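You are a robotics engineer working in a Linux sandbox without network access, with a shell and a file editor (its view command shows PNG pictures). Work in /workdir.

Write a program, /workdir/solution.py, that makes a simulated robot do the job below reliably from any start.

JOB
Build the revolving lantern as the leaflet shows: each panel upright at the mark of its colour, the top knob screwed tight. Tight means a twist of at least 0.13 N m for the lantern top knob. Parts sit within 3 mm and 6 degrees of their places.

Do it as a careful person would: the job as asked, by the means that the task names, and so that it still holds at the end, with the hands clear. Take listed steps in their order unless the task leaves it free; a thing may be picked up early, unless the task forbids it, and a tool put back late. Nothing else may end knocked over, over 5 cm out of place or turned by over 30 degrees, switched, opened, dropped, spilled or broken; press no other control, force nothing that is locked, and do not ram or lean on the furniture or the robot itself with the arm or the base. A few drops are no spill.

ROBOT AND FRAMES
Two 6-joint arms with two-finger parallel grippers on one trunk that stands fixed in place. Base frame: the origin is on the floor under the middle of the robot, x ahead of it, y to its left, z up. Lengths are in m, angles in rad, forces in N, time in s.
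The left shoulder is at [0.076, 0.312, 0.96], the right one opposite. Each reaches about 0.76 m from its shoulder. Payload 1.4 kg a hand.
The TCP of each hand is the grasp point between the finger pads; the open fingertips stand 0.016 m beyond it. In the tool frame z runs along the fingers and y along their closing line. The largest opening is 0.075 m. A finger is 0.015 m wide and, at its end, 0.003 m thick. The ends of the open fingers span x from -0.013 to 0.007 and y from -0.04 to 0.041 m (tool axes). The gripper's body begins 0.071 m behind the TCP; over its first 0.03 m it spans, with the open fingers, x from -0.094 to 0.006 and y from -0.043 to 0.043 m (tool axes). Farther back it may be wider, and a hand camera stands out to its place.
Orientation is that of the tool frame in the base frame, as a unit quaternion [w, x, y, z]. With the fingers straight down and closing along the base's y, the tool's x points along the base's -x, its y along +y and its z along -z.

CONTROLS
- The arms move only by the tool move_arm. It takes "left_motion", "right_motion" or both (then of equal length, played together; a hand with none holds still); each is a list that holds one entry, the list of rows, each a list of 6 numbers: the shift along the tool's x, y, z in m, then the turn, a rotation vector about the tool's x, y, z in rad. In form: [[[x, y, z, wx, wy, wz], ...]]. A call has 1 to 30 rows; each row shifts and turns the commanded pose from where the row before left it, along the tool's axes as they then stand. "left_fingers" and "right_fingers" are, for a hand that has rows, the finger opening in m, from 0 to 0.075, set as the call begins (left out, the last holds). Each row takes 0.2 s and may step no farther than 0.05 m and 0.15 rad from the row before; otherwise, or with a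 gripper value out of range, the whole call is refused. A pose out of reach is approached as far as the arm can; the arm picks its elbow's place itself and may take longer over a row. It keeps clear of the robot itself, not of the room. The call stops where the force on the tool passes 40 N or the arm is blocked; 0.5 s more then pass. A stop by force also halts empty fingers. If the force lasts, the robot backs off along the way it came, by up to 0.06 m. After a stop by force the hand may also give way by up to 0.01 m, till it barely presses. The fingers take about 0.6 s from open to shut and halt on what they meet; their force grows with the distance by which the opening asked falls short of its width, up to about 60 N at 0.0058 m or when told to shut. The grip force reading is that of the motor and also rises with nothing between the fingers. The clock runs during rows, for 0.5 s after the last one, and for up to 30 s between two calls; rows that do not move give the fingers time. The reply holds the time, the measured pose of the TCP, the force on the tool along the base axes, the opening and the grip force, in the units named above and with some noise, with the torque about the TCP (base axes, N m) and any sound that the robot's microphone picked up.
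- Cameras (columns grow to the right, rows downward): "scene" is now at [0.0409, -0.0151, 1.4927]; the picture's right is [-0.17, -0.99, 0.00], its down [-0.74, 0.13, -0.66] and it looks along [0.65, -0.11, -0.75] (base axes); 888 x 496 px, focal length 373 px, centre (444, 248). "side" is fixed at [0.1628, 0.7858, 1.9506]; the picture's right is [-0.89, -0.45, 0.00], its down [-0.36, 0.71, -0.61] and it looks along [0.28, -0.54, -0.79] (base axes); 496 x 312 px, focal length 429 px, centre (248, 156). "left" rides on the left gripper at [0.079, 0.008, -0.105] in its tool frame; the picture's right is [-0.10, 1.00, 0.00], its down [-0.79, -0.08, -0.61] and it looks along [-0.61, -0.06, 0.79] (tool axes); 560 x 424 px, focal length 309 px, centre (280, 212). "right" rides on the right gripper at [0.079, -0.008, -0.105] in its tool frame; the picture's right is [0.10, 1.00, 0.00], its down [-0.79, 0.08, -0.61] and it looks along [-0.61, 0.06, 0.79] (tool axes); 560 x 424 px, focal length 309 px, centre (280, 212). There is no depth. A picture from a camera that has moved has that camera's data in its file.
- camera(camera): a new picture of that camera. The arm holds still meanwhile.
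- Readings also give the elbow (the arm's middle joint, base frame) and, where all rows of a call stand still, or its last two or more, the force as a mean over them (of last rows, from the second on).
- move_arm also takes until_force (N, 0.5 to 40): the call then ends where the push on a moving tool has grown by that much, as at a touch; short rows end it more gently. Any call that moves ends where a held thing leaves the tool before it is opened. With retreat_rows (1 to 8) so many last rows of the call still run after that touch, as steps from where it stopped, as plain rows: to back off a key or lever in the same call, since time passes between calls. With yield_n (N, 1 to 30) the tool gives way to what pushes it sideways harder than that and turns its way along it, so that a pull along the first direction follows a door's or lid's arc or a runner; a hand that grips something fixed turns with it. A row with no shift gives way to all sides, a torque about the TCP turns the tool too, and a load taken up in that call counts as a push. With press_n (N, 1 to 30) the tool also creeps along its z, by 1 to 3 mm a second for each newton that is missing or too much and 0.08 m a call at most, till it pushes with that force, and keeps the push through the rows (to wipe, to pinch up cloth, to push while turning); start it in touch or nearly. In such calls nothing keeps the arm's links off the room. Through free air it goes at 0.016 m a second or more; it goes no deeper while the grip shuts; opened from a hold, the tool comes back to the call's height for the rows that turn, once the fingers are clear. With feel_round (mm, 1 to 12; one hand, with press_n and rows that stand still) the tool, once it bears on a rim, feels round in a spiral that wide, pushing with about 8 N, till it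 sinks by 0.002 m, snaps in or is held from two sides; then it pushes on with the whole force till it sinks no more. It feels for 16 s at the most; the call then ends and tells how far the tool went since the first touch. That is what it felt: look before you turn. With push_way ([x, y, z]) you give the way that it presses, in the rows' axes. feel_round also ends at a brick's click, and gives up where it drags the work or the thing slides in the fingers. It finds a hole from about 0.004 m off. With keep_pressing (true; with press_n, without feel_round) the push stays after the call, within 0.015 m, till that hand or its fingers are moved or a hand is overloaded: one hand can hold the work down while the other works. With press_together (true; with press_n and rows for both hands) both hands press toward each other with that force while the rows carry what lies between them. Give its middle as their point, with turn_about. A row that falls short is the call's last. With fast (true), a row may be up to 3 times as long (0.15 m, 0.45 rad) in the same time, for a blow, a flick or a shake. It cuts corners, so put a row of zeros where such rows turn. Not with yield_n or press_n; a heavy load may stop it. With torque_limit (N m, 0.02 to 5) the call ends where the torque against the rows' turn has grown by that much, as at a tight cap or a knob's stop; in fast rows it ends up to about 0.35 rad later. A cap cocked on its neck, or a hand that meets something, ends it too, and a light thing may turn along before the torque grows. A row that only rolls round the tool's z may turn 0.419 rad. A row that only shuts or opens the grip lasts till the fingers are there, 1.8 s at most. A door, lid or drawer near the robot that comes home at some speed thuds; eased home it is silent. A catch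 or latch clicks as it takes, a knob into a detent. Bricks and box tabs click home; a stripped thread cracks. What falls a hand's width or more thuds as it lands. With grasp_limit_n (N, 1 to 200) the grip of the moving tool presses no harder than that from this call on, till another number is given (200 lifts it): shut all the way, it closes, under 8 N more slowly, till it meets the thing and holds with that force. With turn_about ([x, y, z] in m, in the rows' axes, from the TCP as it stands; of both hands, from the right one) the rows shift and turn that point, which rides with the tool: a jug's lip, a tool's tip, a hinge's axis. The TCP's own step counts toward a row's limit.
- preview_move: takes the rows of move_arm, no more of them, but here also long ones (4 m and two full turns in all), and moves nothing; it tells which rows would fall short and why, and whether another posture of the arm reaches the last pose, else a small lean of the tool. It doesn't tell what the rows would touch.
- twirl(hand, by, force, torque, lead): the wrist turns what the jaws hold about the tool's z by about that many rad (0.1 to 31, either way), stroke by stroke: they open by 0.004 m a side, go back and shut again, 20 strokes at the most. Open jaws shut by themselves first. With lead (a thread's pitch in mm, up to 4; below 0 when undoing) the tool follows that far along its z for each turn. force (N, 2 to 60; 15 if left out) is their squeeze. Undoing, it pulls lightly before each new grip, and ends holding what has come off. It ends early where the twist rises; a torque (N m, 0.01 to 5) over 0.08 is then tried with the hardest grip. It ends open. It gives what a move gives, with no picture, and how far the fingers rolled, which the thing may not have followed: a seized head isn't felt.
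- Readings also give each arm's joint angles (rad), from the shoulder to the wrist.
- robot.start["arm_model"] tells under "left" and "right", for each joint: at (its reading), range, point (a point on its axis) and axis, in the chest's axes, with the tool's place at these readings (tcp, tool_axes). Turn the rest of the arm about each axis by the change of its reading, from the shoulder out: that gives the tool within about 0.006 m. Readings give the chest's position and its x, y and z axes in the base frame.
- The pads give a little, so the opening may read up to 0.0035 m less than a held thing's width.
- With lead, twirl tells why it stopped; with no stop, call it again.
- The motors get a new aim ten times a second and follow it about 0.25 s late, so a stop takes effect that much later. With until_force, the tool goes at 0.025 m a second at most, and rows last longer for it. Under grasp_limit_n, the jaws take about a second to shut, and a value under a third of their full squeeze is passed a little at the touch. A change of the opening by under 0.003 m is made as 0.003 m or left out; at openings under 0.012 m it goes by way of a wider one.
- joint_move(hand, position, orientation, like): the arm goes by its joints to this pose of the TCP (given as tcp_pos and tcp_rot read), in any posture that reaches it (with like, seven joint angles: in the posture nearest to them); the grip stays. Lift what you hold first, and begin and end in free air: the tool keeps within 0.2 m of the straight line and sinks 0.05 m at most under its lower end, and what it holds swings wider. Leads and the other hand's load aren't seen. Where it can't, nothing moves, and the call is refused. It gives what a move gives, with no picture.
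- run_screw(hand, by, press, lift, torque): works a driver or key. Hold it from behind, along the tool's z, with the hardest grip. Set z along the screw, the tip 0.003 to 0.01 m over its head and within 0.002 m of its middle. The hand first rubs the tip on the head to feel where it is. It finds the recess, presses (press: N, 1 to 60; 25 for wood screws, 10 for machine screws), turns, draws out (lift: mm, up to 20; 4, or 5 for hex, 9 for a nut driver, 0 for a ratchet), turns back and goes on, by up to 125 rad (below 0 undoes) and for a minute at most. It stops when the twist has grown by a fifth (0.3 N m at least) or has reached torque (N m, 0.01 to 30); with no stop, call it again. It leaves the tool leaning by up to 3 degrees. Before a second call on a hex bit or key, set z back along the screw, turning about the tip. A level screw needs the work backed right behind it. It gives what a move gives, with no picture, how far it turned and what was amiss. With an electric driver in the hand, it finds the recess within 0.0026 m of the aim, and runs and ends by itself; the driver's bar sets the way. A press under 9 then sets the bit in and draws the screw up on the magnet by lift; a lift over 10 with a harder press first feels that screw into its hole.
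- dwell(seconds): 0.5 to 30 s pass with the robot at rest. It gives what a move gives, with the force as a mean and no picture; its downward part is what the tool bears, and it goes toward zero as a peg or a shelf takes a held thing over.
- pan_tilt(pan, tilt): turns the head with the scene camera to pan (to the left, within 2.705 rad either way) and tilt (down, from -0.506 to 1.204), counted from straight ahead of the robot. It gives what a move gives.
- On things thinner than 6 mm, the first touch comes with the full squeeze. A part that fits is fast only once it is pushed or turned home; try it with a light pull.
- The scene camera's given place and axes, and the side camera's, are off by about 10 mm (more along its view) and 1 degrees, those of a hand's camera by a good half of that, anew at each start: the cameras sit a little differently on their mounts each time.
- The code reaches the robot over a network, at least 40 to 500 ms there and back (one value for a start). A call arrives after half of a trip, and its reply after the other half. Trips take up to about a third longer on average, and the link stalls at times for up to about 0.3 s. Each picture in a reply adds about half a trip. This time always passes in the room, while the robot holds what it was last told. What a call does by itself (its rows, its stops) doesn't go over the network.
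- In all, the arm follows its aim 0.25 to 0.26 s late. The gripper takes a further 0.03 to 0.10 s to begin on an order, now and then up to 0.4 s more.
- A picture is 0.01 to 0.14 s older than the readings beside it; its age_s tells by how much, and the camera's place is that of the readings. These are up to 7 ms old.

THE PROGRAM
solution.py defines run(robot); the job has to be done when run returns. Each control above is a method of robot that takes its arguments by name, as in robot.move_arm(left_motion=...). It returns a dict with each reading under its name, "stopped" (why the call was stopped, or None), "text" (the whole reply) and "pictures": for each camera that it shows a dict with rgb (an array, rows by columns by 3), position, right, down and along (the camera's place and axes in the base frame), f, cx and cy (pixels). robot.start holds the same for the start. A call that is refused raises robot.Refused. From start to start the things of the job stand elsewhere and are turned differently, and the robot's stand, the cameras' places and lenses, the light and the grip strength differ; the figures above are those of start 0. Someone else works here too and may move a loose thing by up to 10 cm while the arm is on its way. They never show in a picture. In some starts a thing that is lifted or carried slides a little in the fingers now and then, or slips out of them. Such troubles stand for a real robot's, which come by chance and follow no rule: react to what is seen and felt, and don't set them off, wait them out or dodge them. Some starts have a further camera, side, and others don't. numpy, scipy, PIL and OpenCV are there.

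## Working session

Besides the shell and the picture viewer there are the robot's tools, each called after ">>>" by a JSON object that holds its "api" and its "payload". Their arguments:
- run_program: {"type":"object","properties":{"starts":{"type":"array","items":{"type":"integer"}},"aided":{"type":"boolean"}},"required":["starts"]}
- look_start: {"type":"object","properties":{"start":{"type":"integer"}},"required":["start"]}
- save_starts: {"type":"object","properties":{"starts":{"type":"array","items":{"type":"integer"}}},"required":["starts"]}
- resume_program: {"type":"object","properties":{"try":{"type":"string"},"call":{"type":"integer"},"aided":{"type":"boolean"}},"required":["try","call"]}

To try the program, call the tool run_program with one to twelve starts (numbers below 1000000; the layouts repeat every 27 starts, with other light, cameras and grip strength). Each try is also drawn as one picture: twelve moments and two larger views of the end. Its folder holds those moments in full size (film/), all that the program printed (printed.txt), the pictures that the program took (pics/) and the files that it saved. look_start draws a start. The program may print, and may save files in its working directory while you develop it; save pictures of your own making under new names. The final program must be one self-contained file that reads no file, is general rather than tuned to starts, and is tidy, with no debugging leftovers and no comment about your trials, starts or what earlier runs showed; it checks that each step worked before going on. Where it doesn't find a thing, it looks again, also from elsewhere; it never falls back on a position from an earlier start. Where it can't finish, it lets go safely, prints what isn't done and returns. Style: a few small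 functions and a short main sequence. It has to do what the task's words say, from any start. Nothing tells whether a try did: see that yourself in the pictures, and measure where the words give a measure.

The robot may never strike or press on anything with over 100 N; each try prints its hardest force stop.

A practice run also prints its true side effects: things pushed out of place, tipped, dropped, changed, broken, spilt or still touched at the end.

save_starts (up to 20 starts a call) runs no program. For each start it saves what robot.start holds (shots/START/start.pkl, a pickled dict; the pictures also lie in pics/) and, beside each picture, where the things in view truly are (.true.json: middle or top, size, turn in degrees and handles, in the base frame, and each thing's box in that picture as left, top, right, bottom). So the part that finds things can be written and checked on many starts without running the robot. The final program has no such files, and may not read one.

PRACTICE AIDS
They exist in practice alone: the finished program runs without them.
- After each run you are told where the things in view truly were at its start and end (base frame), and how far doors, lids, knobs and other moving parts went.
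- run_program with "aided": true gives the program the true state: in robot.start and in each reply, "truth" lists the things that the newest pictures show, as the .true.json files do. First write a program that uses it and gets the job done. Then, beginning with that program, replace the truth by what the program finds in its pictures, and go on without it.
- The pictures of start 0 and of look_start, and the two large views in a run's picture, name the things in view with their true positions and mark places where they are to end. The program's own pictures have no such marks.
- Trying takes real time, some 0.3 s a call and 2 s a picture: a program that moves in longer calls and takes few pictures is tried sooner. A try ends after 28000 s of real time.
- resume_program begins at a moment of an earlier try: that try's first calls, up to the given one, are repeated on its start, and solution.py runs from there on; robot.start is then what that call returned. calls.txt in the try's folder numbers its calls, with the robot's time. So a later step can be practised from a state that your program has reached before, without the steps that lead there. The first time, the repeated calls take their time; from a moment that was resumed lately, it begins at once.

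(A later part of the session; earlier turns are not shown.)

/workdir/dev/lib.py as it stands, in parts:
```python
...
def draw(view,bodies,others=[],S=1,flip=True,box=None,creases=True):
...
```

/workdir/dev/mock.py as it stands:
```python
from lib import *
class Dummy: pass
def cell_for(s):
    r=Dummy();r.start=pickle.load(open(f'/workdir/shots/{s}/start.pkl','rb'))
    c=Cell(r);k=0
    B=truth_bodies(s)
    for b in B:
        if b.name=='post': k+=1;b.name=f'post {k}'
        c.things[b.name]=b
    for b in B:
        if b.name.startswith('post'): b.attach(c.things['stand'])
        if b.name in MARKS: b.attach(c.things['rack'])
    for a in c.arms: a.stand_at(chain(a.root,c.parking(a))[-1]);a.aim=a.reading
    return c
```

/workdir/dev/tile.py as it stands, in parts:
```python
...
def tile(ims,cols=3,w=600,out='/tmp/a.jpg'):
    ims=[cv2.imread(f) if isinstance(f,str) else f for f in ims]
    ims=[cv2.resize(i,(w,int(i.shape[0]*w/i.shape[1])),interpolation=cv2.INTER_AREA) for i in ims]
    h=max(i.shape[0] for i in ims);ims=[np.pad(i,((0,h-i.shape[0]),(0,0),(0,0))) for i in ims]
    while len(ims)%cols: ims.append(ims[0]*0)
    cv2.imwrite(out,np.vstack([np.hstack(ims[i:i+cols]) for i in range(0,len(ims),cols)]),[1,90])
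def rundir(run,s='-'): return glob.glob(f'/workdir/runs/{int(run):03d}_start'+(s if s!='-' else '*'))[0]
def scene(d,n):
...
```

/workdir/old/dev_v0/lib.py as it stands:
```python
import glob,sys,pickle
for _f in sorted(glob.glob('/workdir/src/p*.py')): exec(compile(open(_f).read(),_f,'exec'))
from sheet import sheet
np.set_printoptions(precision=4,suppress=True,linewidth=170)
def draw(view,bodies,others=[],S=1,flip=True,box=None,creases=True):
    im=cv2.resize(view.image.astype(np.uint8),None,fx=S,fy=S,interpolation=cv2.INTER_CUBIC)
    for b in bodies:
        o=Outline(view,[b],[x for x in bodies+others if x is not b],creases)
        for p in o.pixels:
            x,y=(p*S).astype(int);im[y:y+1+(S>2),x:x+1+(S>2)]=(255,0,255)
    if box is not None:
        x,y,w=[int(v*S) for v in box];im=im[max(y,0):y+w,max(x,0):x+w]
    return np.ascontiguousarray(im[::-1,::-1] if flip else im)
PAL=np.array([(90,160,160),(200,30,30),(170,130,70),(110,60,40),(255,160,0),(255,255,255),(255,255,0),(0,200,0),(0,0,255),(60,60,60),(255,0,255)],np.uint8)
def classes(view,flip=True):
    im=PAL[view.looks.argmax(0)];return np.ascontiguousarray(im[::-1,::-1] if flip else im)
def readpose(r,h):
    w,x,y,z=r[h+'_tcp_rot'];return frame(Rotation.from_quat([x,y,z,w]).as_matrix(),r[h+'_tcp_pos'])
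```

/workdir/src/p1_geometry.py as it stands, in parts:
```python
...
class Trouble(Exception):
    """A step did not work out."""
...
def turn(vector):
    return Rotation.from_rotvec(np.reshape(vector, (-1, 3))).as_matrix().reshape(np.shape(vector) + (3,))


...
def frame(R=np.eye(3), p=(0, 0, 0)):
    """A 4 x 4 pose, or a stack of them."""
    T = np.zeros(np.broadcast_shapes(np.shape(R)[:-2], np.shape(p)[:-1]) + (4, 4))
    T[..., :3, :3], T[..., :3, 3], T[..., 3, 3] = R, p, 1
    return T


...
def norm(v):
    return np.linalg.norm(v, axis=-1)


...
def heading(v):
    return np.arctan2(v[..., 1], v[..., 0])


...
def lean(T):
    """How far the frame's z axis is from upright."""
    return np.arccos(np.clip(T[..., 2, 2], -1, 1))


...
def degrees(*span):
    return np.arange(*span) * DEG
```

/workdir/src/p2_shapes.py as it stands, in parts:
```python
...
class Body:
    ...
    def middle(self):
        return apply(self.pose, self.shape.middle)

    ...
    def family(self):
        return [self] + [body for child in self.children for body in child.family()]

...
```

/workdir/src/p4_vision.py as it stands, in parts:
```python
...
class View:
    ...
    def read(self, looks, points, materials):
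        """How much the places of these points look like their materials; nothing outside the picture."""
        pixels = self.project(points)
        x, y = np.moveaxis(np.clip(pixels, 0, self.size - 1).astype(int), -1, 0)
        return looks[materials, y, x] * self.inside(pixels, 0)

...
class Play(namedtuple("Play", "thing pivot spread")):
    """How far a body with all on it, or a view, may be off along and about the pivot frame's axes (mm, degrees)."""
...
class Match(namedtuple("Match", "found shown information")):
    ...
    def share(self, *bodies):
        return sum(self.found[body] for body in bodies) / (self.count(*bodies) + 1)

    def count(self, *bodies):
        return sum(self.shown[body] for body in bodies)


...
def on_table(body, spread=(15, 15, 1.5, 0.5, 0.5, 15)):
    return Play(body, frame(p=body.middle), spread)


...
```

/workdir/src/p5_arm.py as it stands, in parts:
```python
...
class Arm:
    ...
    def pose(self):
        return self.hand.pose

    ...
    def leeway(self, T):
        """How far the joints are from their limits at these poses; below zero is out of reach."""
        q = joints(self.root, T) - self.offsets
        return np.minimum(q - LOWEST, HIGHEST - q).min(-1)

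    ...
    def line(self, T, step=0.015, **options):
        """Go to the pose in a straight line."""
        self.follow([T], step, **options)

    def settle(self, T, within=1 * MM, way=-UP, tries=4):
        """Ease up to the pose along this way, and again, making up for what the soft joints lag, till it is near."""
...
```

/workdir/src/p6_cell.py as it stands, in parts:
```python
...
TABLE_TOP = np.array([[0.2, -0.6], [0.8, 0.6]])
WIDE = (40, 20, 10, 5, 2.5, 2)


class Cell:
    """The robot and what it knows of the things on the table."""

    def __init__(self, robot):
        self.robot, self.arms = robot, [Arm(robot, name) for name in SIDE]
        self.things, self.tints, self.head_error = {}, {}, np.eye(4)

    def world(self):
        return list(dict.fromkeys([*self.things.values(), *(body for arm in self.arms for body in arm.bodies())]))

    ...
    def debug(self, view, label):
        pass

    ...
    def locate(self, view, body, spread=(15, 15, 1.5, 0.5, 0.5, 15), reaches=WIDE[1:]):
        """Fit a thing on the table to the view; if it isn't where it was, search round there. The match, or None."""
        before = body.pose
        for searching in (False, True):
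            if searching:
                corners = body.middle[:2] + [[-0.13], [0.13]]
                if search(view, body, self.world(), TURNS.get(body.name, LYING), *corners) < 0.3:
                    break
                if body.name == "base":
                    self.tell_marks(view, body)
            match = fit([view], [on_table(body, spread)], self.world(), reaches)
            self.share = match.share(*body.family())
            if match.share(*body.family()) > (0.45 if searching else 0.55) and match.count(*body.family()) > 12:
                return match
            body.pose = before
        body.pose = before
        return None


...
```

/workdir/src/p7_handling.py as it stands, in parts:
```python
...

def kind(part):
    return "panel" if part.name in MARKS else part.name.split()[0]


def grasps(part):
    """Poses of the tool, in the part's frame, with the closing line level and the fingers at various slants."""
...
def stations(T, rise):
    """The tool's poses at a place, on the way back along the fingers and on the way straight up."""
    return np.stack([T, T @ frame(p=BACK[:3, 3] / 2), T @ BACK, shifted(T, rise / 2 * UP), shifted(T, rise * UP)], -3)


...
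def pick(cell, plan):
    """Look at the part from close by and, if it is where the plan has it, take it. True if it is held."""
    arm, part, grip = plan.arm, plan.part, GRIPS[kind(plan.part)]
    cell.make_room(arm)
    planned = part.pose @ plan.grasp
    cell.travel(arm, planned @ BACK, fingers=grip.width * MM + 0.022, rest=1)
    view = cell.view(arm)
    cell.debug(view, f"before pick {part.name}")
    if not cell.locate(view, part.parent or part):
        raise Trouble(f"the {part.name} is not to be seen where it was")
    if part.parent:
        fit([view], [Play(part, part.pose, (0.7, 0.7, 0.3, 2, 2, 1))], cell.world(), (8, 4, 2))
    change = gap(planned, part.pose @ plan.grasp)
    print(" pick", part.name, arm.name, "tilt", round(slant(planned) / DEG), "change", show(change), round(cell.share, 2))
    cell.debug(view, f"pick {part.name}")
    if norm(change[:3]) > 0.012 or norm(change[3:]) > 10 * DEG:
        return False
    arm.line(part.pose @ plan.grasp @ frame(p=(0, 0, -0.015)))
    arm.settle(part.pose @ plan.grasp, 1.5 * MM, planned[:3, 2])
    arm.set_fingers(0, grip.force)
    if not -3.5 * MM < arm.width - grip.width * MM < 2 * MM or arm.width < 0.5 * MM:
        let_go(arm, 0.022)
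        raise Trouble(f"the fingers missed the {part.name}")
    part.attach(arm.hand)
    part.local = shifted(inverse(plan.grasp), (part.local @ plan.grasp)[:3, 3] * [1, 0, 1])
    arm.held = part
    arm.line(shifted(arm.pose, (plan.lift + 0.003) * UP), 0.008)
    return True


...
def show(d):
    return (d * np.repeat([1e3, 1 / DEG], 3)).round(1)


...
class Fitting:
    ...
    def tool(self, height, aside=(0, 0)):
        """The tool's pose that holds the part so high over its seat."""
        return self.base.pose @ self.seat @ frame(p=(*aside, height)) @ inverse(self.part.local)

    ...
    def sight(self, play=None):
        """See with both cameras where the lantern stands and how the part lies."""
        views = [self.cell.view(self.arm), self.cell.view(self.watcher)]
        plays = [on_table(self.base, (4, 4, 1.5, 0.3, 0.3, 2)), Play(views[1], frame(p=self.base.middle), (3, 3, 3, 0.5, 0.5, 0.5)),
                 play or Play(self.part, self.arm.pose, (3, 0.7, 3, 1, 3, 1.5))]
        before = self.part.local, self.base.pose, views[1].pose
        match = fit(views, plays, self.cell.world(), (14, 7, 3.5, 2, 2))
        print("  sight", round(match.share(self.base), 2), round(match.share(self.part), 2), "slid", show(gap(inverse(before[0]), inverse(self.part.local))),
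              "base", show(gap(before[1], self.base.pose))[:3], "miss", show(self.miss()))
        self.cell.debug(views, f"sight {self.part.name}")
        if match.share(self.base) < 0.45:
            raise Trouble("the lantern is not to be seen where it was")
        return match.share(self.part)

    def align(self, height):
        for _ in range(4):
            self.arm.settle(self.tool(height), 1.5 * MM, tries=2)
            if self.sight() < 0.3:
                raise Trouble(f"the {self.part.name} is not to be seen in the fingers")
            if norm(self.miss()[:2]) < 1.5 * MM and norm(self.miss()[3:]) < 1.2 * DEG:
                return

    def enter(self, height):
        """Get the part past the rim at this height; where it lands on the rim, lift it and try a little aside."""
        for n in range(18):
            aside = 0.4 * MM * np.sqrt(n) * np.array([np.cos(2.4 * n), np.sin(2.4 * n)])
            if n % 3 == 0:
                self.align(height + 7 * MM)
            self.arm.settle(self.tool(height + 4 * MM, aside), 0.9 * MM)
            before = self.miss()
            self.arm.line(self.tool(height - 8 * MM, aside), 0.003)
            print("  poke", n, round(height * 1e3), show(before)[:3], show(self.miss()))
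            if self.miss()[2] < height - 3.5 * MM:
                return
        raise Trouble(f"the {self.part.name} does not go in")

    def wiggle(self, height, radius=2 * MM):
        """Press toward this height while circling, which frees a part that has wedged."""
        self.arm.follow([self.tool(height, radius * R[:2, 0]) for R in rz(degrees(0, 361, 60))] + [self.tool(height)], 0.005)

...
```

View /tmp/b.jpg

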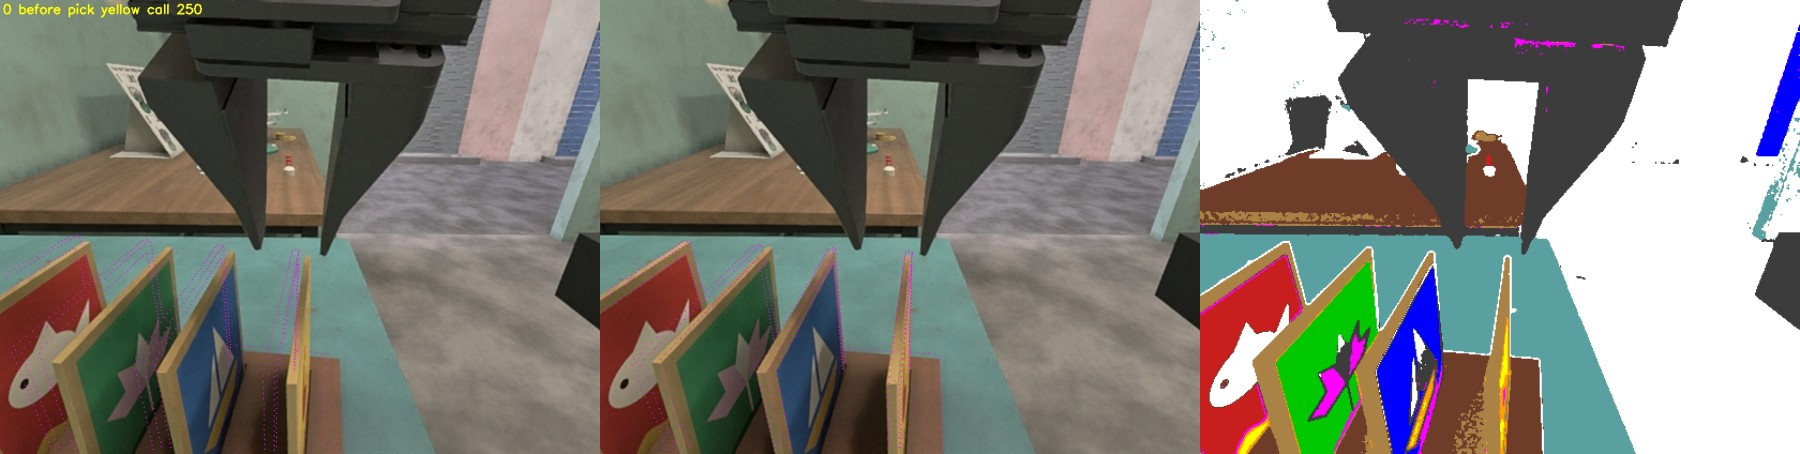

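```bash
cd /workdir; python3 - <<'E'
s=open('src/p7_handling.py').read()
s=s.replace('''    cell.debug(view, f"before pick {part.name}")
''','')
s=s.replace('''    if part.parent:
        fit([view], [Play(part, part.pose, (0.7, 0.7, 0.3, 2, 2, 1))], cell.world(), (8, 4, 2))
''','')
s=s.replace('''def kind(part):
    return "panel" if part.name in MARKS else part.name.split()[0]


''','')
open('src/p7_handling.py','w').write(s)
s=open('src/p6_cell.py').read()
s=s.replace('''WIDE = (40, 20, 10, 5, 2.5, 2)
''','''WIDE = (40, 20, 10, 5, 2.5, 2)
LOOSE = {"post": (0.2, 0.2, 0.2, 0.7, 0.7, 0.7), "panel": (0.5, 0.5, 0.2, 2, 0.2, 0.5)}


def kind(part):
    return "panel" if part.name in MARKS else part.name.split()[0]


def rattle(holder):
    """The plays of the parts that stand loosely in a block or in the lantern."""
    return [Play(part, part.pose, LOOSE[kind(part)]) for part in holder.children if kind(part) in LOOSE]
''')
s=s.replace('''            match = fit([view], [on_table(body, spread)], self.world(), reaches)
''','''            match = fit([view], [on_table(body, spread)], self.world(), reaches)
            if rattle(body):
                match = fit([view], [on_table(body, (3, 3, 1.5, 0.5, 0.5, 3)), *rattle(body)], self.world(), (12, 6, 3, 2))
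''')
open('src/p6_cell.py','w').write(s)
E
cat > /tmp/t6.py <<'E'
import sys;sys.path.insert(0,'/workdir/dev')
from tile import *
k,v,c=scene(rundir(22),0)
r=c.things['rack'];b=r.pose
m=c.locate(v,r);print(show(gap(b,r.pose)),{x.name:(round(m.share(x),2),round(m.count(x)),show(gap(np.eye(4),x.local))) for x in r.family()})
E
python3 /tmp/t6.py
```

```text
[ 1.  12.1 -3.9  0.2 -0.1  0.4] {'rack': (np.float64(0.97), 28, array([ 475.2, -330. ,  735.8,    0.8,    1.2,   83.5])), 'red': (np.float64(0.99), 76, array([ -0.2, -75.1,   6.1,   2. ,  -0. ,   0.1])), 'green': (np.float64(0.94), 146, array([ -0.1, -24.9,   6. ,  -1.8,  -0.1,   0.3])), 'blue': (np.float64(0.82), 151, array([ 0. , 25.2,  6. ,  1.8, -0.1,  0.2])), 'yellow': (np.float64(0.67), 161, array([ 0.1, 75.2,  6. ,  1.7,  0.1,  0.1]))}
```

>>> {"api": "resume_program", "payload": {"try": "018_start27", "call": 246, "aided": true}}

```text
start 27: the program ran to its end; ended at 589 s after 89 calls; force stops 0; side effects: none; picture: runs/023_start27/film.png
truly, at the start (base frame, m): lantern base middle [0.485, 0.062, 0.83], turned -62.0 degrees; battery tea light middle [0.353, -0.097, 0.755], turned 109.0 degrees; paper fish drum middle [0.589, -0.144, 0.774], turned -162.0 degrees; grooved post middle [0.438, 0.391, 0.824], turned -72.0 degrees; grooved post middle [0.453, 0.345, 0.824], turned -72.0 degrees; grooved post middle [0.468, 0.3, 0.824], turned -72.0 degrees; grooved post middle [0.482, 0.254, 0.824], turned -72.0 degrees; carp panel middle [0.553, -0.344, 0.805], turned -97.0 degrees; moon panel middle [0.404, -0.325, 0.805], turned -97.0 degrees; lotus panel middle [0.5, -0.337, 0.805], turned -97.0 degrees; boat panel middle [0.454, -0.331, 0.805], turned -97.0 degrees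; lantern roof middle [0.71, 0.321, 0.752], turned -47.0 degrees; lantern top knob middle [0.448, -0.138, 0.753], turned -6.0 degrees; post block middle [0.46, 0.323, 0.752], turned -72.0 degrees; slotted block middle [0.477, -0.334, 0.753], turned -97.0 degrees
truly, at the end (base frame, m): lantern base middle [0.401, 0.044, 0.83], turned -60.0 degrees; battery tea light middle [0.378, 0.031, 0.773], turned -35.0 degrees; paper fish drum middle [0.4, 0.043, 0.836], turned -86.0 degrees; grooved post middle [0.38, -0.033, 0.824], turned -152.0 degrees; grooved post middle [0.32, 0.062, 0.824], turned -150.0 degrees; grooved post middle [0.425, 0.122, 0.824], turned -150.0 degrees; grooved post middle [0.477, 0.023, 0.824], turned -150.0 degrees; carp panel middle [0.553, -0.344, 0.805], turned -97.0 degrees; moon panel middle [0.43, -0.005, 0.823], turned 30.0 degrees; lotus panel middle [0.5, -0.337, 0.805], turned -97.0 degrees; boat panel middle [0.372, 0.09, 0.83], turned 28.0 degrees; lantern roof middle [0.71, 0.321, 0.752], turned -47.0 degrees; lantern top knob middle [0.448, -0.138, 0.753], turned -6.0 degrees; post block middle [0.46, 0.323, 0.752], turned -72.0 degrees
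0.5  0.  -0. ] miss [  0.6  -1.1 128.5  -0.2   0.1   0.1]
  poke 0 121 [  0.6   0.4 124.8] [ -0.    0.4 111.6  -0.    0.1  -0.1]
  lower 104 [  0.9   0.2 101.6   0.   -0.3  -0.1] [2.1, 2.6, 1.3]
  lower 90 [ 1.5  0.2 87.5  0.  -0.2 -0. ] [4.5, 2.8, 1.2]
  lower 70 [-0.6  0.2 71.9 -0.   0.3 -0. ] [0.6, 0.8, 0.2]
  lower 52 [-1.1 -0.1 57.3 -0.   0.5  0.1] [0.2, 0.0, 0.8]
  lower 37 [-0.1 -0.6 42.4 -0.1  0.5 -0. ] [-1.9, -1.2, 0.7]
  lower 22 [-1.   0.  28.  -0.1  0.6 -0. ] [4.8, 4.7, 1.4]
  lower 8 [-0.3  0.4 12.9 -0.   0.5 -0. ] [1.2, 1.2, 1.1]
  lower -3 [ 0.2  0.   2.3 -0.1  0.4  0. ] [0.5, 1.5, 2.4]
low True
 seated? [ 0.2  0.   2.2 -0.1  0.4  0. ]
  sight 0.79 0.71 slid [-2.2 -0.6  1.2  0.2  0.7 -0.2] base [-1.8 -1.3 -0.3] miss [-0.7  1.8  1.8  0.5  0.1  0.2]
  TRUE base [0.401, 0.044, 0.83] -60.0 0 [  0. 180.]
  TRUE yellow [57.  1.] 90.0 0 [ 24. 143.]
== yellow: call 286, 505 s, cpu 9
 pick blue right tilt 30 change [-2.5  0.4  0.6 -0.  -0.1  0.2] 0.89
  sight 0.8 0.79 slid [-3.1 -1.1  5.1  4.8  0.7  0.1] base [-4.7  1.9  2.8] miss [  3.   -3.8 157.1  -3.5   0.5   1.8]
== blue_hover: call 299, 538 s, cpu 12
  sight 0.81 0.76 slid [-1.1  0.1  1.4  0.   0.4  0.2] base [0.2 0.8 0.9] miss [ -0.4  -0.3 142.7  -0.1   0.1   0.4]
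  poke 0 136 [  0.9   1.3 137.9] [ -1.7  -1.  131.2  -0.    0.4  -0.1]
  sight 0.81 0.76 slid [-0.3 -0.3 -0.5 -0.4  0.1  0.3] base [ 1.8  0.3 -0.4] miss [ -0.8  -0.3 128.1   0.3   0.5   0.1]
  poke 0 121 [ -0.1   0.6 126. ] [ -8.   -3.7 121.8  -0.6   2.   -0. ]
  poke 1 121 [ -0.5   0.4 125.4] [  0.3   0.1 112.4   0.1  -0.2   0.1]
  lower 104 [  0.9  -0.5 103.9   0.   -0.1   0.1] [7.8, 10.3, 4.2]
  lower 92 [ 1.   0.7 90.1  0.1 -0.2  0.1] [2.0, 3.7, 0.6]
  lower 72 [ 1.9  0.5 70.7  0.1 -0.2  0.1] [2.2, 4.4, 1.3]
  lower 51 [ 0.9  0.  52.7 -0.   0.1  0.1] [0.9, 2.8, 1.8]
  lower 33 [ 2.  -0.1 36.9 -0.2  0.   0. ] [-0.7, 0.7, 0.6]
  lower 17 [ 2.8 -0.3 22.9 -0.5  0.   0.2] [4.0, 6.9, 1.8]
  lower 3 [ 4.2 -0.8 11.5 -0.5 -0.1  0.2] [-0.1, 0.2, 3.0]
  lower -3 [ 3.6 -0.6  9.4 -0.5  0.1  0.3] [-0.1, 1.4, 4.6]
  wiggled [ 3.9 -0.6  9.  -0.4 -0.3  0.3]
  lower 1 [ 3.6 -0.8  9.2 -0.5 -0.2  0.3] [-0.5, -0.1, 2.4]
  wiggled [ 3.9 -0.9  8.6 -0.6 -0.2  0.3]
low False
 seated? [ 3.6 -0.5  9.  -0.6 -0.1  0.4]
  sight 0.89 0.92 slid [-4.9  1.6  0.5  1.3  1.6  2.7] base [-3.3 -0.8 -1.8] miss [-0.1  3.1  7.3  1.  -1.  -2.3]
  TRUE base [0.401, 0.044, 0.83] -60.0 0 [  0. 180.]
  TRUE blue [-54.  -2.] 88.0 1 [ 30. 150.]
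== blue: call 335, 589 s, cpu 15
```

```bash
cd /workdir; cat runs/023_start27/views.txt; head -12 runs/023_start27/printed.txt; python3 dev/tile.py 23 - 12,13,14,15,16,17
```

```text
0 pick yellow call 250
1 sight yellow call 260
2 sight yellow call 260
3 sight yellow call 264
4 sight yellow call 264
5 sight yellow call 269
6 sight yellow call 269
7 sight yellow call 286
8 sight yellow call 286
9 pick blue call 289
10 sight blue call 299
11 sight blue call 299
12 sight blue call 303
13 sight blue call 303
14 sight blue call 312
15 sight blue call 312
16 sight blue call 335
17 sight blue call 335
 pick yellow right tilt 30 change [ 2.1 -8.   2.9  1.3  0.2 -1.3] 0.86
  sight 0.8 0.64 slid [ 0.9  0.1 -0.   0.9  0.2 -0.5] base [-3.1  1.  -0.1] miss [  0.5   1.3 156.7  -0.5   0.   -0.4]
== yellow_hover: call 260, 474 s, cpu 6
  sight 0.74 0.64 slid [ 0.1  0.1 -0.1 -0.  -0.  -0.1] base [-0.3  1.1  0.2] miss [  1.    0.6 142.    0.3  -0.2   0. ]
  poke 0 136 [ -0.1  -0.4 139. ] [ -0.2  -0.3 128.6   0.4   0.1   0.1]
  sight 0.71 0.67 slid [ 0.6 -0.  -0.4  0.3 -0.1 -0.2] base [ 0.5  0.  -0. ] miss [  0.6  -1.1 128.5  -0.2   0.1   0.1]
  poke 0 121 [  0.6   0.4 124.8] [ -0.    0.4 111.6  -0.    0.1  -0.1]
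  lower 104 [  0.9   0.2 101.6   0.   -0.3  -0.1] [2.1, 2.6, 1.3]
  lower 90 [ 1.5  0.2 87.5  0.  -0.2 -0. ] [4.5, 2.8, 1.2]
  lower 70 [-0.6  0.2 71.9 -0.   0.3 -0. ] [0.6, 0.8, 0.2]
  lower 52 [-1.1 -0.1 57.3 -0.   0.5  0.1] [0.2, 0.0, 0.8]
  lower 37 [-0.1 -0.6 42.4 -0.1  0.5 -0. ] [-1.9, -1.2, 0.7]
```

View /tmp/a.jpg

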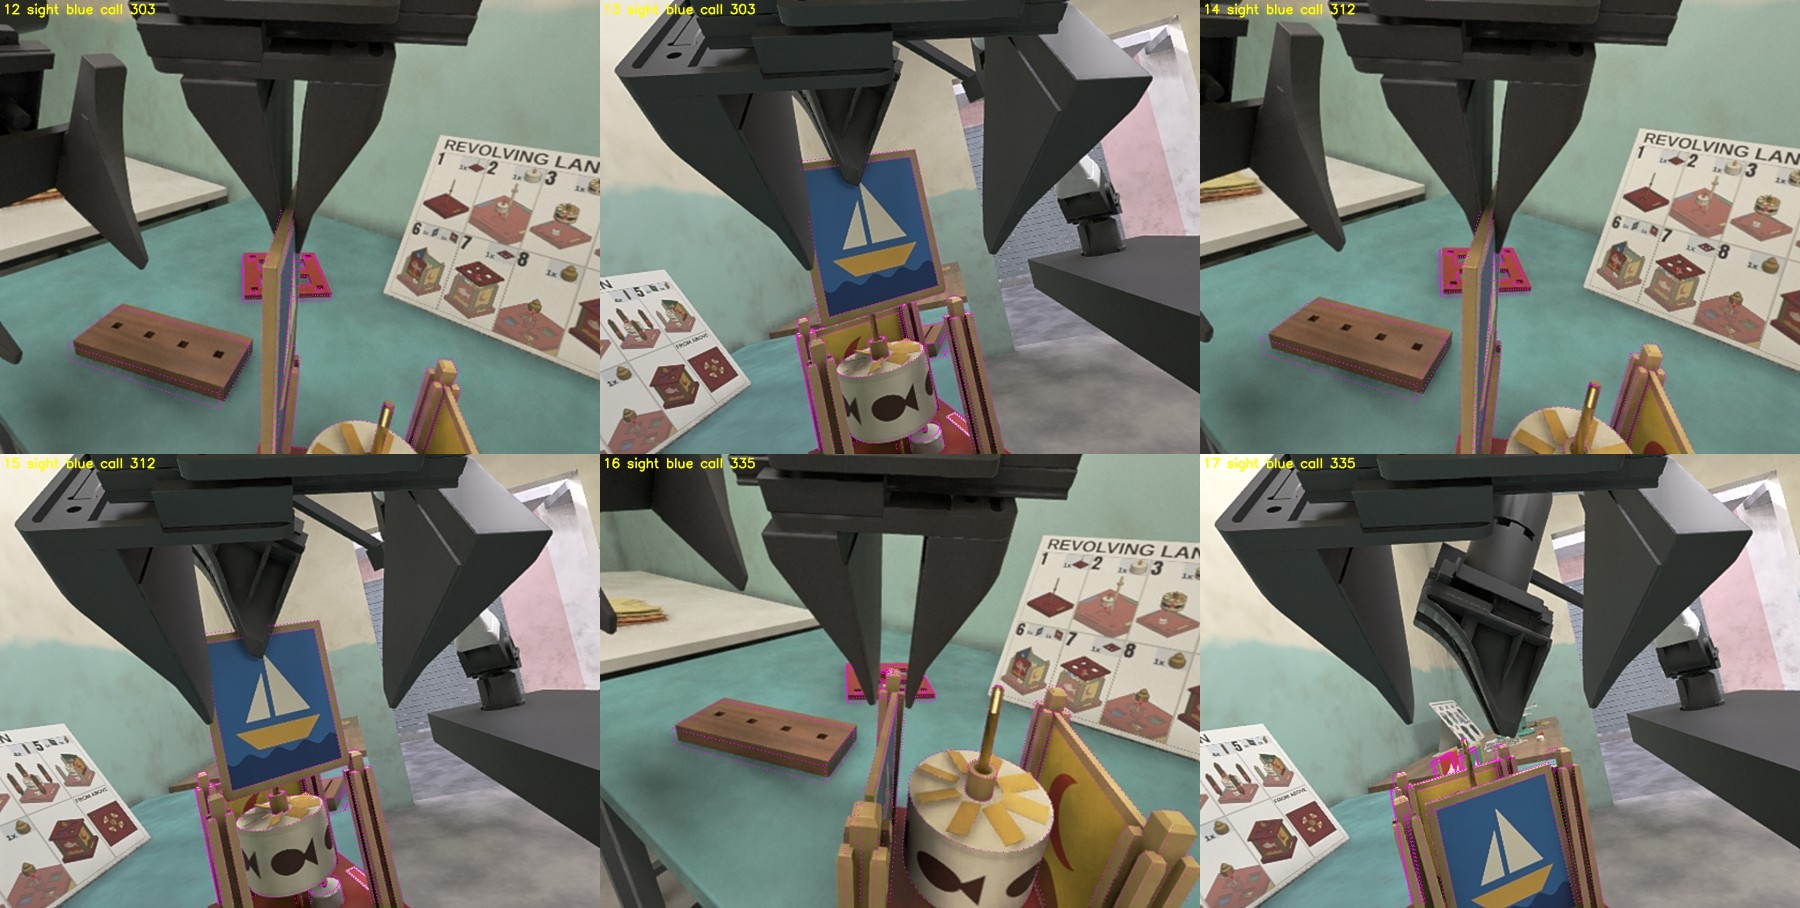

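```bash
cd /workdir; cat > /tmp/t6.py <<'E'
import sys;sys.path.insert(0,'/workdir/dev')
from tile import *
ims=[]
for n,box in ((16,(180,0,230)),(17,(150,0,230)),(15,(290,20,180))):
    k,v,c=scene(rundir(23),n)
    ims.append(draw(v,[],[],S=3,box=box)[...,::-1].copy())
tile(ims,3,650)
E
python3 /tmp/t6.py
```

```text
(no output)
```

View /tmp/a.jpg

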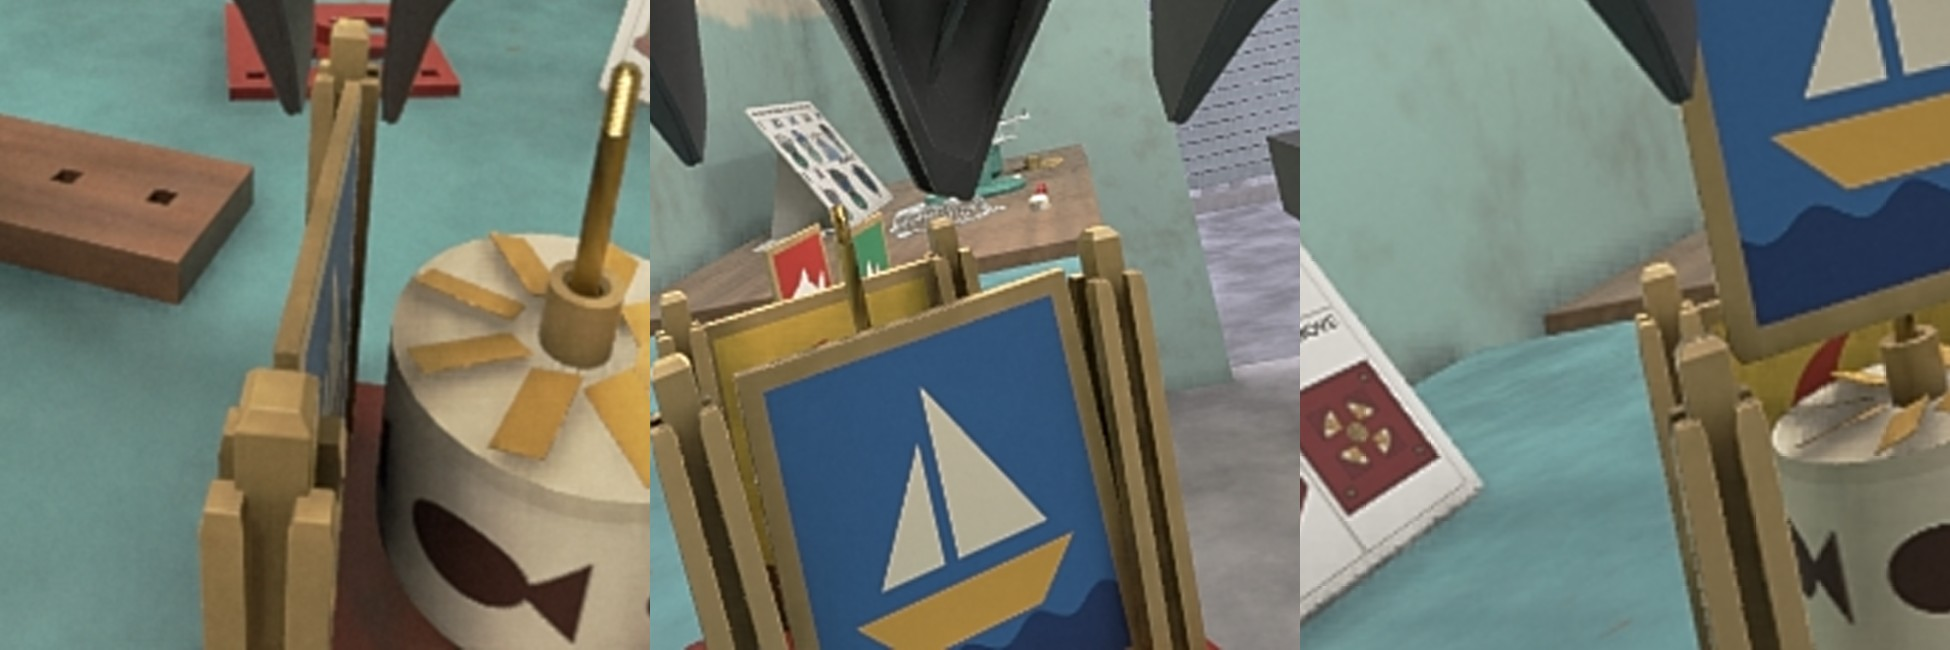

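```bash
cd /workdir; python3 - <<'E'
s=open('src/p7_handling.py').read()
i=s.index('    def enter(self, height):');j=s.index('    def wiggle(')
s=s[:i]+'''    def poke(self, height, aside):
        """Feel down past the rim at this height, and stop as soon as the part is pushed aside. True if it got past."""
        self.arm.settle(self.tool(height + 4 * MM, aside), 0.8 * MM, tries=5)
        start = self.miss()
        for depth in (1, 3.5, 6, 8.5):
            self.arm.line(self.tool(height - depth * MM, aside), 0.003)
            miss = self.miss()
            print("  poke", round(height * 1e3), show(start)[:3], show(miss))
            if miss[2] < height - 4.5 * MM or norm(miss[:2] - start[:2]) > 2.5 * MM:
                break
        return miss[2] < height - 4.5 * MM

    def enter(self, height):
        """Get the part past the rim at this height; where it lands on the rim, lift it and try a little aside."""
        for n in range(16):
            if n % 2 == 0:
                self.align(height + 7 * MM)
            if self.poke(height, 0.35 * MM * np.sqrt(n) * rz(2.4 * n)[:2, 0]):
                return
        raise Trouble(f"the {self.part.name} does not go in")

'''+s[j:]
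s=s.replace('''(3, 0.7, 3, 1, 3, 1.5))]
''','''(3, 0.7, 3, 1, 3, 1.5))]
        plays += [loose for loose in rattle(self.base) if loose.thing is not self.part]
''')
s=s.replace('''"miss", show(self.miss()))
        self.cell.debug''','''"miss", show(self.miss()), "lean", [float(round(lean(b.local) / DEG, 1)) for b in self.base.children if kind(b) == "post"])
        self.cell.debug''')
open('src/p7_handling.py','w').write(s)
E
cat > /tmp/t6.py <<'E'
import sys;sys.path.insert(0,'/workdir/dev')
from tile import *
for n in (3,5,7,10,12,14,16):
    k,v,c=scene(rundir(23),n);k2,v2,_=scene(rundir(23),n+1)
    base=c.things['base'];part=c.things['yellow' if n<9 else 'blue']
    t=time.time()
    plays=[on_table(base,(4,4,1.5,.3,.3,2)),Play(v2,frame(p=base.middle),(3,3,3,.5,.5,.5)),Play(part,part.pose,(1,1,1,1,1,1))]+[p for p in rattle(base) if p.thing is not part]
    for r in range(2):
        m=fit([v,v2],plays,c.world(),(14,7,3.5,2,2))
        print(n,round(time.time()-t,1),[(b.name[-1],round(float(m.share(b)),2),int(m.count(b)),(b.local[:2,2]/DEG).round(1).tolist()) for b in base.children if kind(b)=='post'])
E
python3 /tmp/t6.py
```

```text
3 0.4 [('1', 0.93, 184, [0.2, 0.1]), ('2', 0.94, 170, [-0.0, 0.2]), ('3', 0.0, 0, [0.0, 0.0]), ('4', 0.78, 78, [0.5, -0.3])]
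3 0.8 [('1', 0.93, 185, [0.3, 0.0]), ('2', 0.95, 170, [-0.0, 0.1]), ('3', 0.0, 0, [0.0, 0.0]), ('4', 0.76, 78, [0.5, -0.3])]
5 0.4 [('1', 0.91, 190, [0.2, 0.1]), ('2', 0.94, 172, [-0.0, 0.2]), ('3', 0.0, 0, [0.0, -0.0]), ('4', 0.82, 74, [0.5, -0.4])]
5 0.8 [('1', 0.91, 191, [0.1, 0.1]), ('2', 0.94, 173, [0.0, 0.2]), ('3', 0.0, 0, [0.0, -0.0]), ('4', 0.84, 74, [0.6, -0.4])]
7 0.7 [('1', 0.88, 194, [-0.1, 0.2]), ('2', 0.92, 167, [-0.1, 0.1]), ('3', 0.93, 40, [-0.2, 0.3]), ('4', 0.75, 145, [-0.1, 0.3])]
7 1.3 [('1', 0.89, 194, [-0.1, 0.2]), ('2', 0.92, 167, [-0.1, 0.0]), ('3', 0.94, 40, [-0.2, 0.3]), ('4', 0.77, 145, [-0.1, 0.4])]
10 0.7 [('1', 0.93, 190, [0.2, -0.0]), ('2', 0.9, 184, [0.6, 0.1]), ('3', 0.96, 132, [0.8, -0.4]), ('4', 0.76, 53, [0.0, 0.1])]
10 1.3 [('1', 0.88, 108, [0.3, -0.0]), ('2', 0.89, 185, [0.5, -0.0]), ('3', 0.96, 132, [0.9, -0.6]), ('4', 0.75, 53, [0.1, 0.2])]
12 0.7 [('1', 0.94, 192, [0.1, -0.1]), ('2', 0.85, 109, [0.5, 0.1]), ('3', 0.97, 132, [0.9, -0.5]), ('4', 0.73, 39, [0.1, 0.1])]
12 1.4 [('1', 0.93, 110, [0.1, -0.0]), ('2', 0.85, 108, [0.4, 0.0]), ('3', 0.97, 132, [1.1, -0.6]), ('4', 0.72, 39, [0.2, 0.2])]
14 0.7 [('1', 0.96, 192, [0.2, -0.1]), ('2', 0.82, 111, [0.5, 0.1]), ('3', 0.97, 129, [0.8, -0.5]), ('4', 0.62, 27, [-0.0, 0.0])]
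14 1.3 [('1', 0.92, 110, [0.3, -0.1]), ('2', 0.84, 111, [0.4, -0.0]), ('3', 0.97, 129, [0.9, -0.7]), ('4', 0.64, 27, [0.0, 0.1])]
16 1.0 [('1', 0.58, 195, [0.2, 0.1]), ('2', 0.75, 136, [0.4, 0.2]), ('3', 0.95, 197, [-0.2, -3.2]), ('4', 0.8, 90, [0.0, 0.3])]
16 1.9 [('1', 0.58, 195, [0.2, 0.0]), ('2', 0.76, 134, [0.5, 0.8]), ('3', 0.92, 103, [-0.1, -3.4]), ('4', 0.84, 88, [0.1, 0.3])]
```

```bash
cd /workdir; cat > /tmp/t6.py <<'E'
import sys;sys.path.insert(0,'/workdir/dev')
from tile import *
LE=[np.eye(3)]+[turn(np.array([a,b,0])*3.3*DEG) for a in (-1,0,1) for b in (-1,0,1) if a or b]
for n in (7,14,16):
    k,v,c=scene(rundir(23),n);k2,v2,_=scene(rundir(23),n+1)
    base=c.things['base'];part=c.things['yellow' if n<9 else 'blue']
    plays=[on_table(base,(4,4,1.5,.3,.3,2)),Play(v2,frame(p=base.middle),(3,3,3,.5,.5,.5)),Play(part,part.pose,(1,1,1,1,1,1))]+[p for p in rattle(base) if p.thing is not part]
    m=fit([v,v2],plays,c.world(),(14,7,3.5,2,2))
    for post in base.children:
        if kind(post)!='post': continue
        t=time.time();p=post.local[:3,3];res=[]
        for R in LE:
            post.local=frame(R,p)
            m=fit([v,v2],[Play(post,post.pose,(.2,.2,.2,1.5,1.5,1))],c.world(),(8,4,2))
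            res.append((round(float(m.share(post)),2),int(m.count(post)),(post.local[:2,2]/DEG).round(1).tolist(),post.local))
        res.sort(key=lambda r:-r[0]);post.local=res[0][3]
        print(n,post.name,round(time.time()-t,1),[r[:3] for r in res[:4]])
E
python3 /tmp/t6.py
```

```text
7 post 1 0.9 [(0.95, 245, [-0.2, 0.1]), (0.95, 245, [-0.2, 0.1]), (0.95, 245, [-0.2, 0.1]), (0.95, 245, [-0.2, 0.2])]
7 post 2 0.7 [(0.93, 167, [-0.1, 0.1]), (0.93, 167, [-0.1, 0.1]), (0.65, 166, [-0.5, 0.7]), (0.65, 145, [1.6, -2.7])]
7 post 3 0.2 [(0.94, 40, [-0.2, 0.2]), (0.9, 40, [-2.2, 1.8]), (0.88, 41, [-3.4, 2.8]), (0.85, 40, [1.1, -0.8])]
7 post 4 0.5 [(0.85, 149, [-0.0, 0.3]), (0.84, 149, [-0.0, 0.3]), (0.61, 102, [2.6, -0.4]), (0.58, 102, [2.6, -0.4])]
14 post 1 0.7 [(0.97, 190, [0.2, -0.2]), (0.96, 190, [0.2, -0.2]), (0.96, 190, [0.2, -0.2]), (0.96, 190, [0.2, -0.2])]
14 post 2 0.7 [(0.82, 111, [0.5, 0.0]), (0.82, 110, [0.5, 0.0]), (0.82, 110, [0.5, 0.0]), (0.82, 110, [0.5, 0.0])]
14 post 3 0.5 [(0.97, 129, [1.1, -0.6]), (0.97, 129, [1.2, -0.7]), (0.96, 128, [0.8, -0.5]), (0.96, 128, [-0.2, 0.0])]
14 post 4 0.6 [(0.54, 30, [-4.0, 1.7]), (0.54, 25, [3.9, -1.6]), (0.53, 26, [0.0, 0.0]), (0.53, 26, [1.1, -0.5])]
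16 post 1 0.9 [(0.59, 192, [0.3, 0.3]), (0.58, 192, [0.2, 0.1]), (0.58, 192, [0.2, 0.2]), (0.57, 191, [0.1, 0.0])]
16 post 2 0.8 [(0.96, 266, [0.3, 4.9]), (0.78, 202, [0.4, 3.0]), (0.77, 130, [0.5, 0.4]), (0.76, 133, [0.5, 0.3])]
16 post 3 0.7 [(0.95, 197, [-0.2, -3.3]), (0.95, 197, [-0.2, -3.4]), (0.67, 139, [3.2, -5.7]), (0.63, 235, [-0.2, 2.3])]
16 post 4 0.7 [(0.79, 88, [0.1, 0.4]), (0.74, 88, [0.6, 0.8]), (0.7, 51, [1.3, -2.3]), (0.69, 52, [1.3, -2.3])]
```

```bash
cd /workdir; cat > /tmp/t7.py <<'E'
import sys;sys.path.insert(0,'/workdir/dev')
from mock import *
def seats(n):
    k=MARKS[n];return frame(rz(degrees(90,360,180)+k*np.pi/2),rz(k*np.pi/2)@[0.056,0,0.0235])
def best(c,part,goals,lift,drop):
    held=grasps(part);a=c.arms[1]
    l=a.leeway(stations(part.pose@held,lift)).min(-1);near=held[l>0.01]
    if not len(near): return -1
    return np.minimum(l[l>0.01].clip(0,.3)*10,a.leeway(stations(goals[:,None]@near,drop)).min(-1)).max()
for s in (3,8):
  c=cell_for(s);print(s,[c.things[n].middle[:2] for n in MARKS],heading(c.things['rack'].pose[:3,0])/DEG)
  for x in (.30,.36,.42):
    for y in (-.14,-.07,0,.07):
        row=[]
        for yaw in range(0,90,15):
            T=frame(rz(yaw*DEG),[x,y,TABLE]);row.append(min(best(c,c.things[n],T@seats(n),.026,.15) for n in MARKS))
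        print(x,y,'radial',round(heading(np.array([x-.06,y+.3]))/DEG),np.round(row,2))
E
python3 /tmp/t7.py; python3 - <<'E'
import sys;sys.path.insert(0,'/workdir/dev')
from mock import *
for s in range(27):
    c=cell_for(s);a=c.arms[1]
    print(s,[n for n in sorted(MARKS,key=lambda n:c.things[n].middle[0])],*['%s(%.2f,%.2f)'%(n,*c.things[n].middle[:2]) for n in ('base','rack','stand','light','drum','knob','roof')])
E
```

```text
3 [array([ 0.38 , -0.306]), array([ 0.472, -0.277]), array([ 0.428, -0.291]), array([ 0.523, -0.261])] -72.0
0.3 -0.14 radial 34 [0.31 0.23 0.03 0.12 0.29 0.36]
0.3 -0.07 radial 44 [ 0.45  0.39  0.14 -0.06  0.19  0.41]
0.3 0 radial 51 [ 0.52  0.53  0.31 -0.14 -0.07  0.4 ]
0.3 0.07 radial 57 [ 0.53  0.66  0.41 -0.28 -0.35  0.03]
0.36 -0.14 radial 28 [ 0.4   0.12 -0.07  0.21  0.43  0.46]
0.36 -0.07 radial 37 [ 0.5   0.36 -0.08 -0.08  0.36  0.5 ]
0.36 0 radial 45 [ 0.65  0.51 -0.01 -0.38 -0.01  0.51]
0.36 0.07 radial 51 [ 0.58  0.53 -0.18 -0.3  -0.28  0.09]
0.42 -0.14 radial 24 [ 0.4  -0.1  -0.19  0.29  0.55  0.56]
0.42 -0.07 radial 33 [ 0.52  0.07 -0.36 -0.14  0.43  0.62]
0.42 0 radial 40 [ 0.59  0.23 -0.28 -0.31 -0.18  0.55]
0.42 0.07 radial 46 [ 0.57 -0.18 -0.18 -0.39 -0.18 -0.18]
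8 [array([ 0.37 , -0.259]), array([ 0.466, -0.261]), array([ 0.42, -0.26]), array([ 0.52 , -0.263])] -91.0
0.3 -0.14 radial 34 [0.31 0.23 0.03 0.12 0.29 0.36]
0.3 -0.07 radial 44 [ 0.45  0.39  0.14 -0.06  0.19  0.41]
0.3 0 radial 51 [ 0.52  0.53  0.28 -0.14 -0.07  0.34]
0.3 0.07 radial 57 [ 0.46  0.56  0.29 -0.28 -0.35  0.03]
0.36 -0.14 radial 28 [ 0.4   0.12 -0.07  0.21  0.43  0.46]
0.36 -0.07 radial 37 [ 0.5   0.32 -0.08 -0.08  0.32  0.5 ]
0.36 0 radial 45 [ 0.65  0.36 -0.01 -0.38 -0.01  0.36]
0.36 0.07 radial 51 [ 0.48  0.32 -0.18 -0.3  -0.28  0.09]
0.42 -0.14 radial 24 [ 0.34 -0.1  -0.19  0.26  0.52  0.56]
0.42 -0.07 radial 33 [ 0.37  0.07 -0.36 -0.14  0.32  0.6 ]
0.42 0 radial 40 [ 0.41  0.18 -0.28 -0.31 -0.18  0.36]
0.42 0.07 radial 46 [ 0.19 -0.18 -0.18 -0.39 -0.18 -0.18]
0 ['yellow', 'blue', 'green', 'red'] base(0.48,0.06) rack(0.48,-0.33) stand(0.46,0.32) light(0.35,-0.10) drum(0.59,-0.14) knob(0.45,-0.14) roof(0.71,0.32)
1 ['yellow', 'blue', 'green', 'red'] base(0.47,-0.01) rack(0.44,-0.25) stand(0.36,0.30) light(0.50,0.15) drum(0.63,0.17) knob(0.62,-0.03) roof(0.59,0.35)
2 ['yellow', 'blue', 'green', 'red'] base(0.46,0.08) rack(0.49,-0.25) stand(0.40,0.42) light(0.58,0.28) drum(0.63,-0.03) knob(0.53,-0.07) roof(0.69,0.46)
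3 ['yellow', 'blue', 'green', 'red'] base(0.56,0.11) rack(0.45,-0.28) stand(0.37,0.33) light(0.47,0.45) drum(0.65,-0.16) knob(0.52,-0.07) roof(0.59,0.34)
4 ['yellow', 'blue', 'green', 'red'] base(0.53,0.13) rack(0.39,-0.25) stand(0.32,0.32) light(0.31,0.11) drum(0.60,-0.10) knob(0.36,-0.07) roof(0.50,0.44)
5 ['yellow', 'blue', 'green', 'red'] base(0.49,0.01) rack(0.51,-0.36) stand(0.45,0.28) light(0.40,-0.15) drum(0.68,-0.11) knob(0.71,0.01) roof(0.78,0.32)
6 ['yellow', 'blue', 'green', 'red'] base(0.45,0.00) rack(0.46,-0.28) stand(0.47,0.26) light(0.59,0.10) drum(0.67,0.03) knob(0.62,-0.13) roof(0.67,0.27)
7 ['yellow', 'blue', 'green', 'red'] base(0.47,0.05) rack(0.40,-0.34) stand(0.40,0.31) light(0.33,0.12) drum(0.46,-0.13) knob(0.63,-0.21) roof(0.59,0.37)
8 ['yellow', 'blue', 'green', 'red'] base(0.47,0.06) rack(0.44,-0.26) stand(0.42,0.44) light(0.61,0.15) drum(0.62,-0.14) knob(0.46,-0.15) roof(0.59,0.30)
9 ['yellow', 'blue', 'green', 'red'] base(0.49,-0.11) rack(0.46,-0.38) stand(0.46,0.18) light(0.43,0.03) drum(0.68,-0.06) knob(0.65,-0.20) roof(0.65,0.14)
10 ['yellow', 'blue', 'green', 'red'] base(0.54,-0.01) rack(0.46,-0.36) stand(0.41,0.28) light(0.38,-0.01) drum(0.38,-0.20) knob(0.55,-0.21) roof(0.62,0.24)
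11 ['yellow', 'blue', 'green', 'red'] base(0.55,0.02) rack(0.49,-0.40) stand(0.47,0.26) light(0.37,0.29) drum(0.51,-0.17) knob(0.72,-0.12) roof(0.71,0.27)
12 ['yellow', 'blue', 'green', 'red'] base(0.40,-0.12) rack(0.41,-0.33) stand(0.38,0.34) light(0.53,0.07) drum(0.59,-0.22) knob(0.65,-0.08) roof(0.69,0.36)
13 ['yellow', 'blue', 'green', 'red'] base(0.50,-0.03) rack(0.45,-0.26) stand(0.48,0.35) light(0.36,0.23) drum(0.74,-0.26) knob(0.63,-0.10) roof(0.65,0.25)
14 ['yellow', 'blue', 'green', 'red'] base(0.47,-0.01) rack(0.40,-0.38) stand(0.33,0.27) light(0.27,0.10) drum(0.41,-0.17) knob(0.55,-0.37) roof(0.60,0.30)
15 ['yellow', 'blue', 'green', 'red'] base(0.50,0.04) rack(0.49,-0.25) stand(0.41,0.26) light(0.64,0.04) drum(0.68,-0.21) knob(0.59,-0.12) roof(0.63,0.34)
16 ['yellow', 'blue', 'green', 'red'] base(0.53,0.05) rack(0.51,-0.23) stand(0.46,0.30) light(0.57,0.20) drum(0.71,0.14) knob(0.74,-0.19) roof(0.70,0.50)
17 ['yellow', 'blue', 'green', 'red'] base(0.50,-0.05) rack(0.54,-0.38) stand(0.46,0.20) light(0.56,0.35) drum(0.67,-0.12) knob(0.57,-0.19) roof(0.69,0.31)
18 ['yellow', 'blue', 'green', 'red'] base(0.57,0.14) rack(0.52,-0.29) stand(0.36,0.31) light(0.43,0.10) drum(0.49,-0.05) knob(0.62,-0.09) roof(0.57,0.39)
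19 ['yellow', 'blue', 'green', 'red'] base(0.52,0.17) rack(0.41,-0.21) stand(0.36,0.42) light(0.56,0.05) drum(0.32,0.24) knob(0.41,-0.07) roof(0.56,0.40)
20 ['yellow', 'blue', 'green', 'red'] base(0.47,-0.08) rack(0.44,-0.37) stand(0.37,0.28) light(0.61,-0.12) drum(0.34,-0.23) knob(0.59,-0.31) roof(0.53,0.12)
21 ['yellow', 'blue', 'green', 'red'] base(0.50,-0.05) rack(0.49,-0.34) stand(0.47,0.23) light(0.68,-0.08) drum(0.66,-0.19) knob(0.71,-0.28) roof(0.67,0.27)
22 ['yellow', 'blue', 'green', 'red'] base(0.55,0.08) rack(0.51,-0.24) stand(0.48,0.33) light(0.47,-0.07) drum(0.67,-0.07) knob(0.53,-0.10) roof(0.68,0.35)
23 ['yellow', 'blue', 'green', 'red'] base(0.50,-0.04) rack(0.38,-0.33) stand(0.39,0.28) light(0.58,0.13) drum(0.68,-0.33) knob(0.65,-0.11) roof(0.57,0.31)
24 ['yellow', 'blue', 'green', 'red'] base(0.52,0.21) rack(0.46,-0.15) stand(0.33,0.48) light(0.34,0.34) drum(0.29,0.22) knob(0.62,0.04) roof(0.65,0.44)
25 ['yellow', 'blue', 'green', 'red'] base(0.48,0.00) rack(0.48,-0.33) stand(0.41,0.30) light(0.65,0.17) drum(0.43,-0.17) knob(0.64,-0.20) roof(0.64,0.31)
26 ['yellow', 'blue', 'green', 'red'] base(0.54,-0.01) rack(0.47,-0.24) stand(0.48,0.28) light(0.37,0.17) drum(0.71,-0.27) knob(0.63,-0.15) roof(0.69,0.41)
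```

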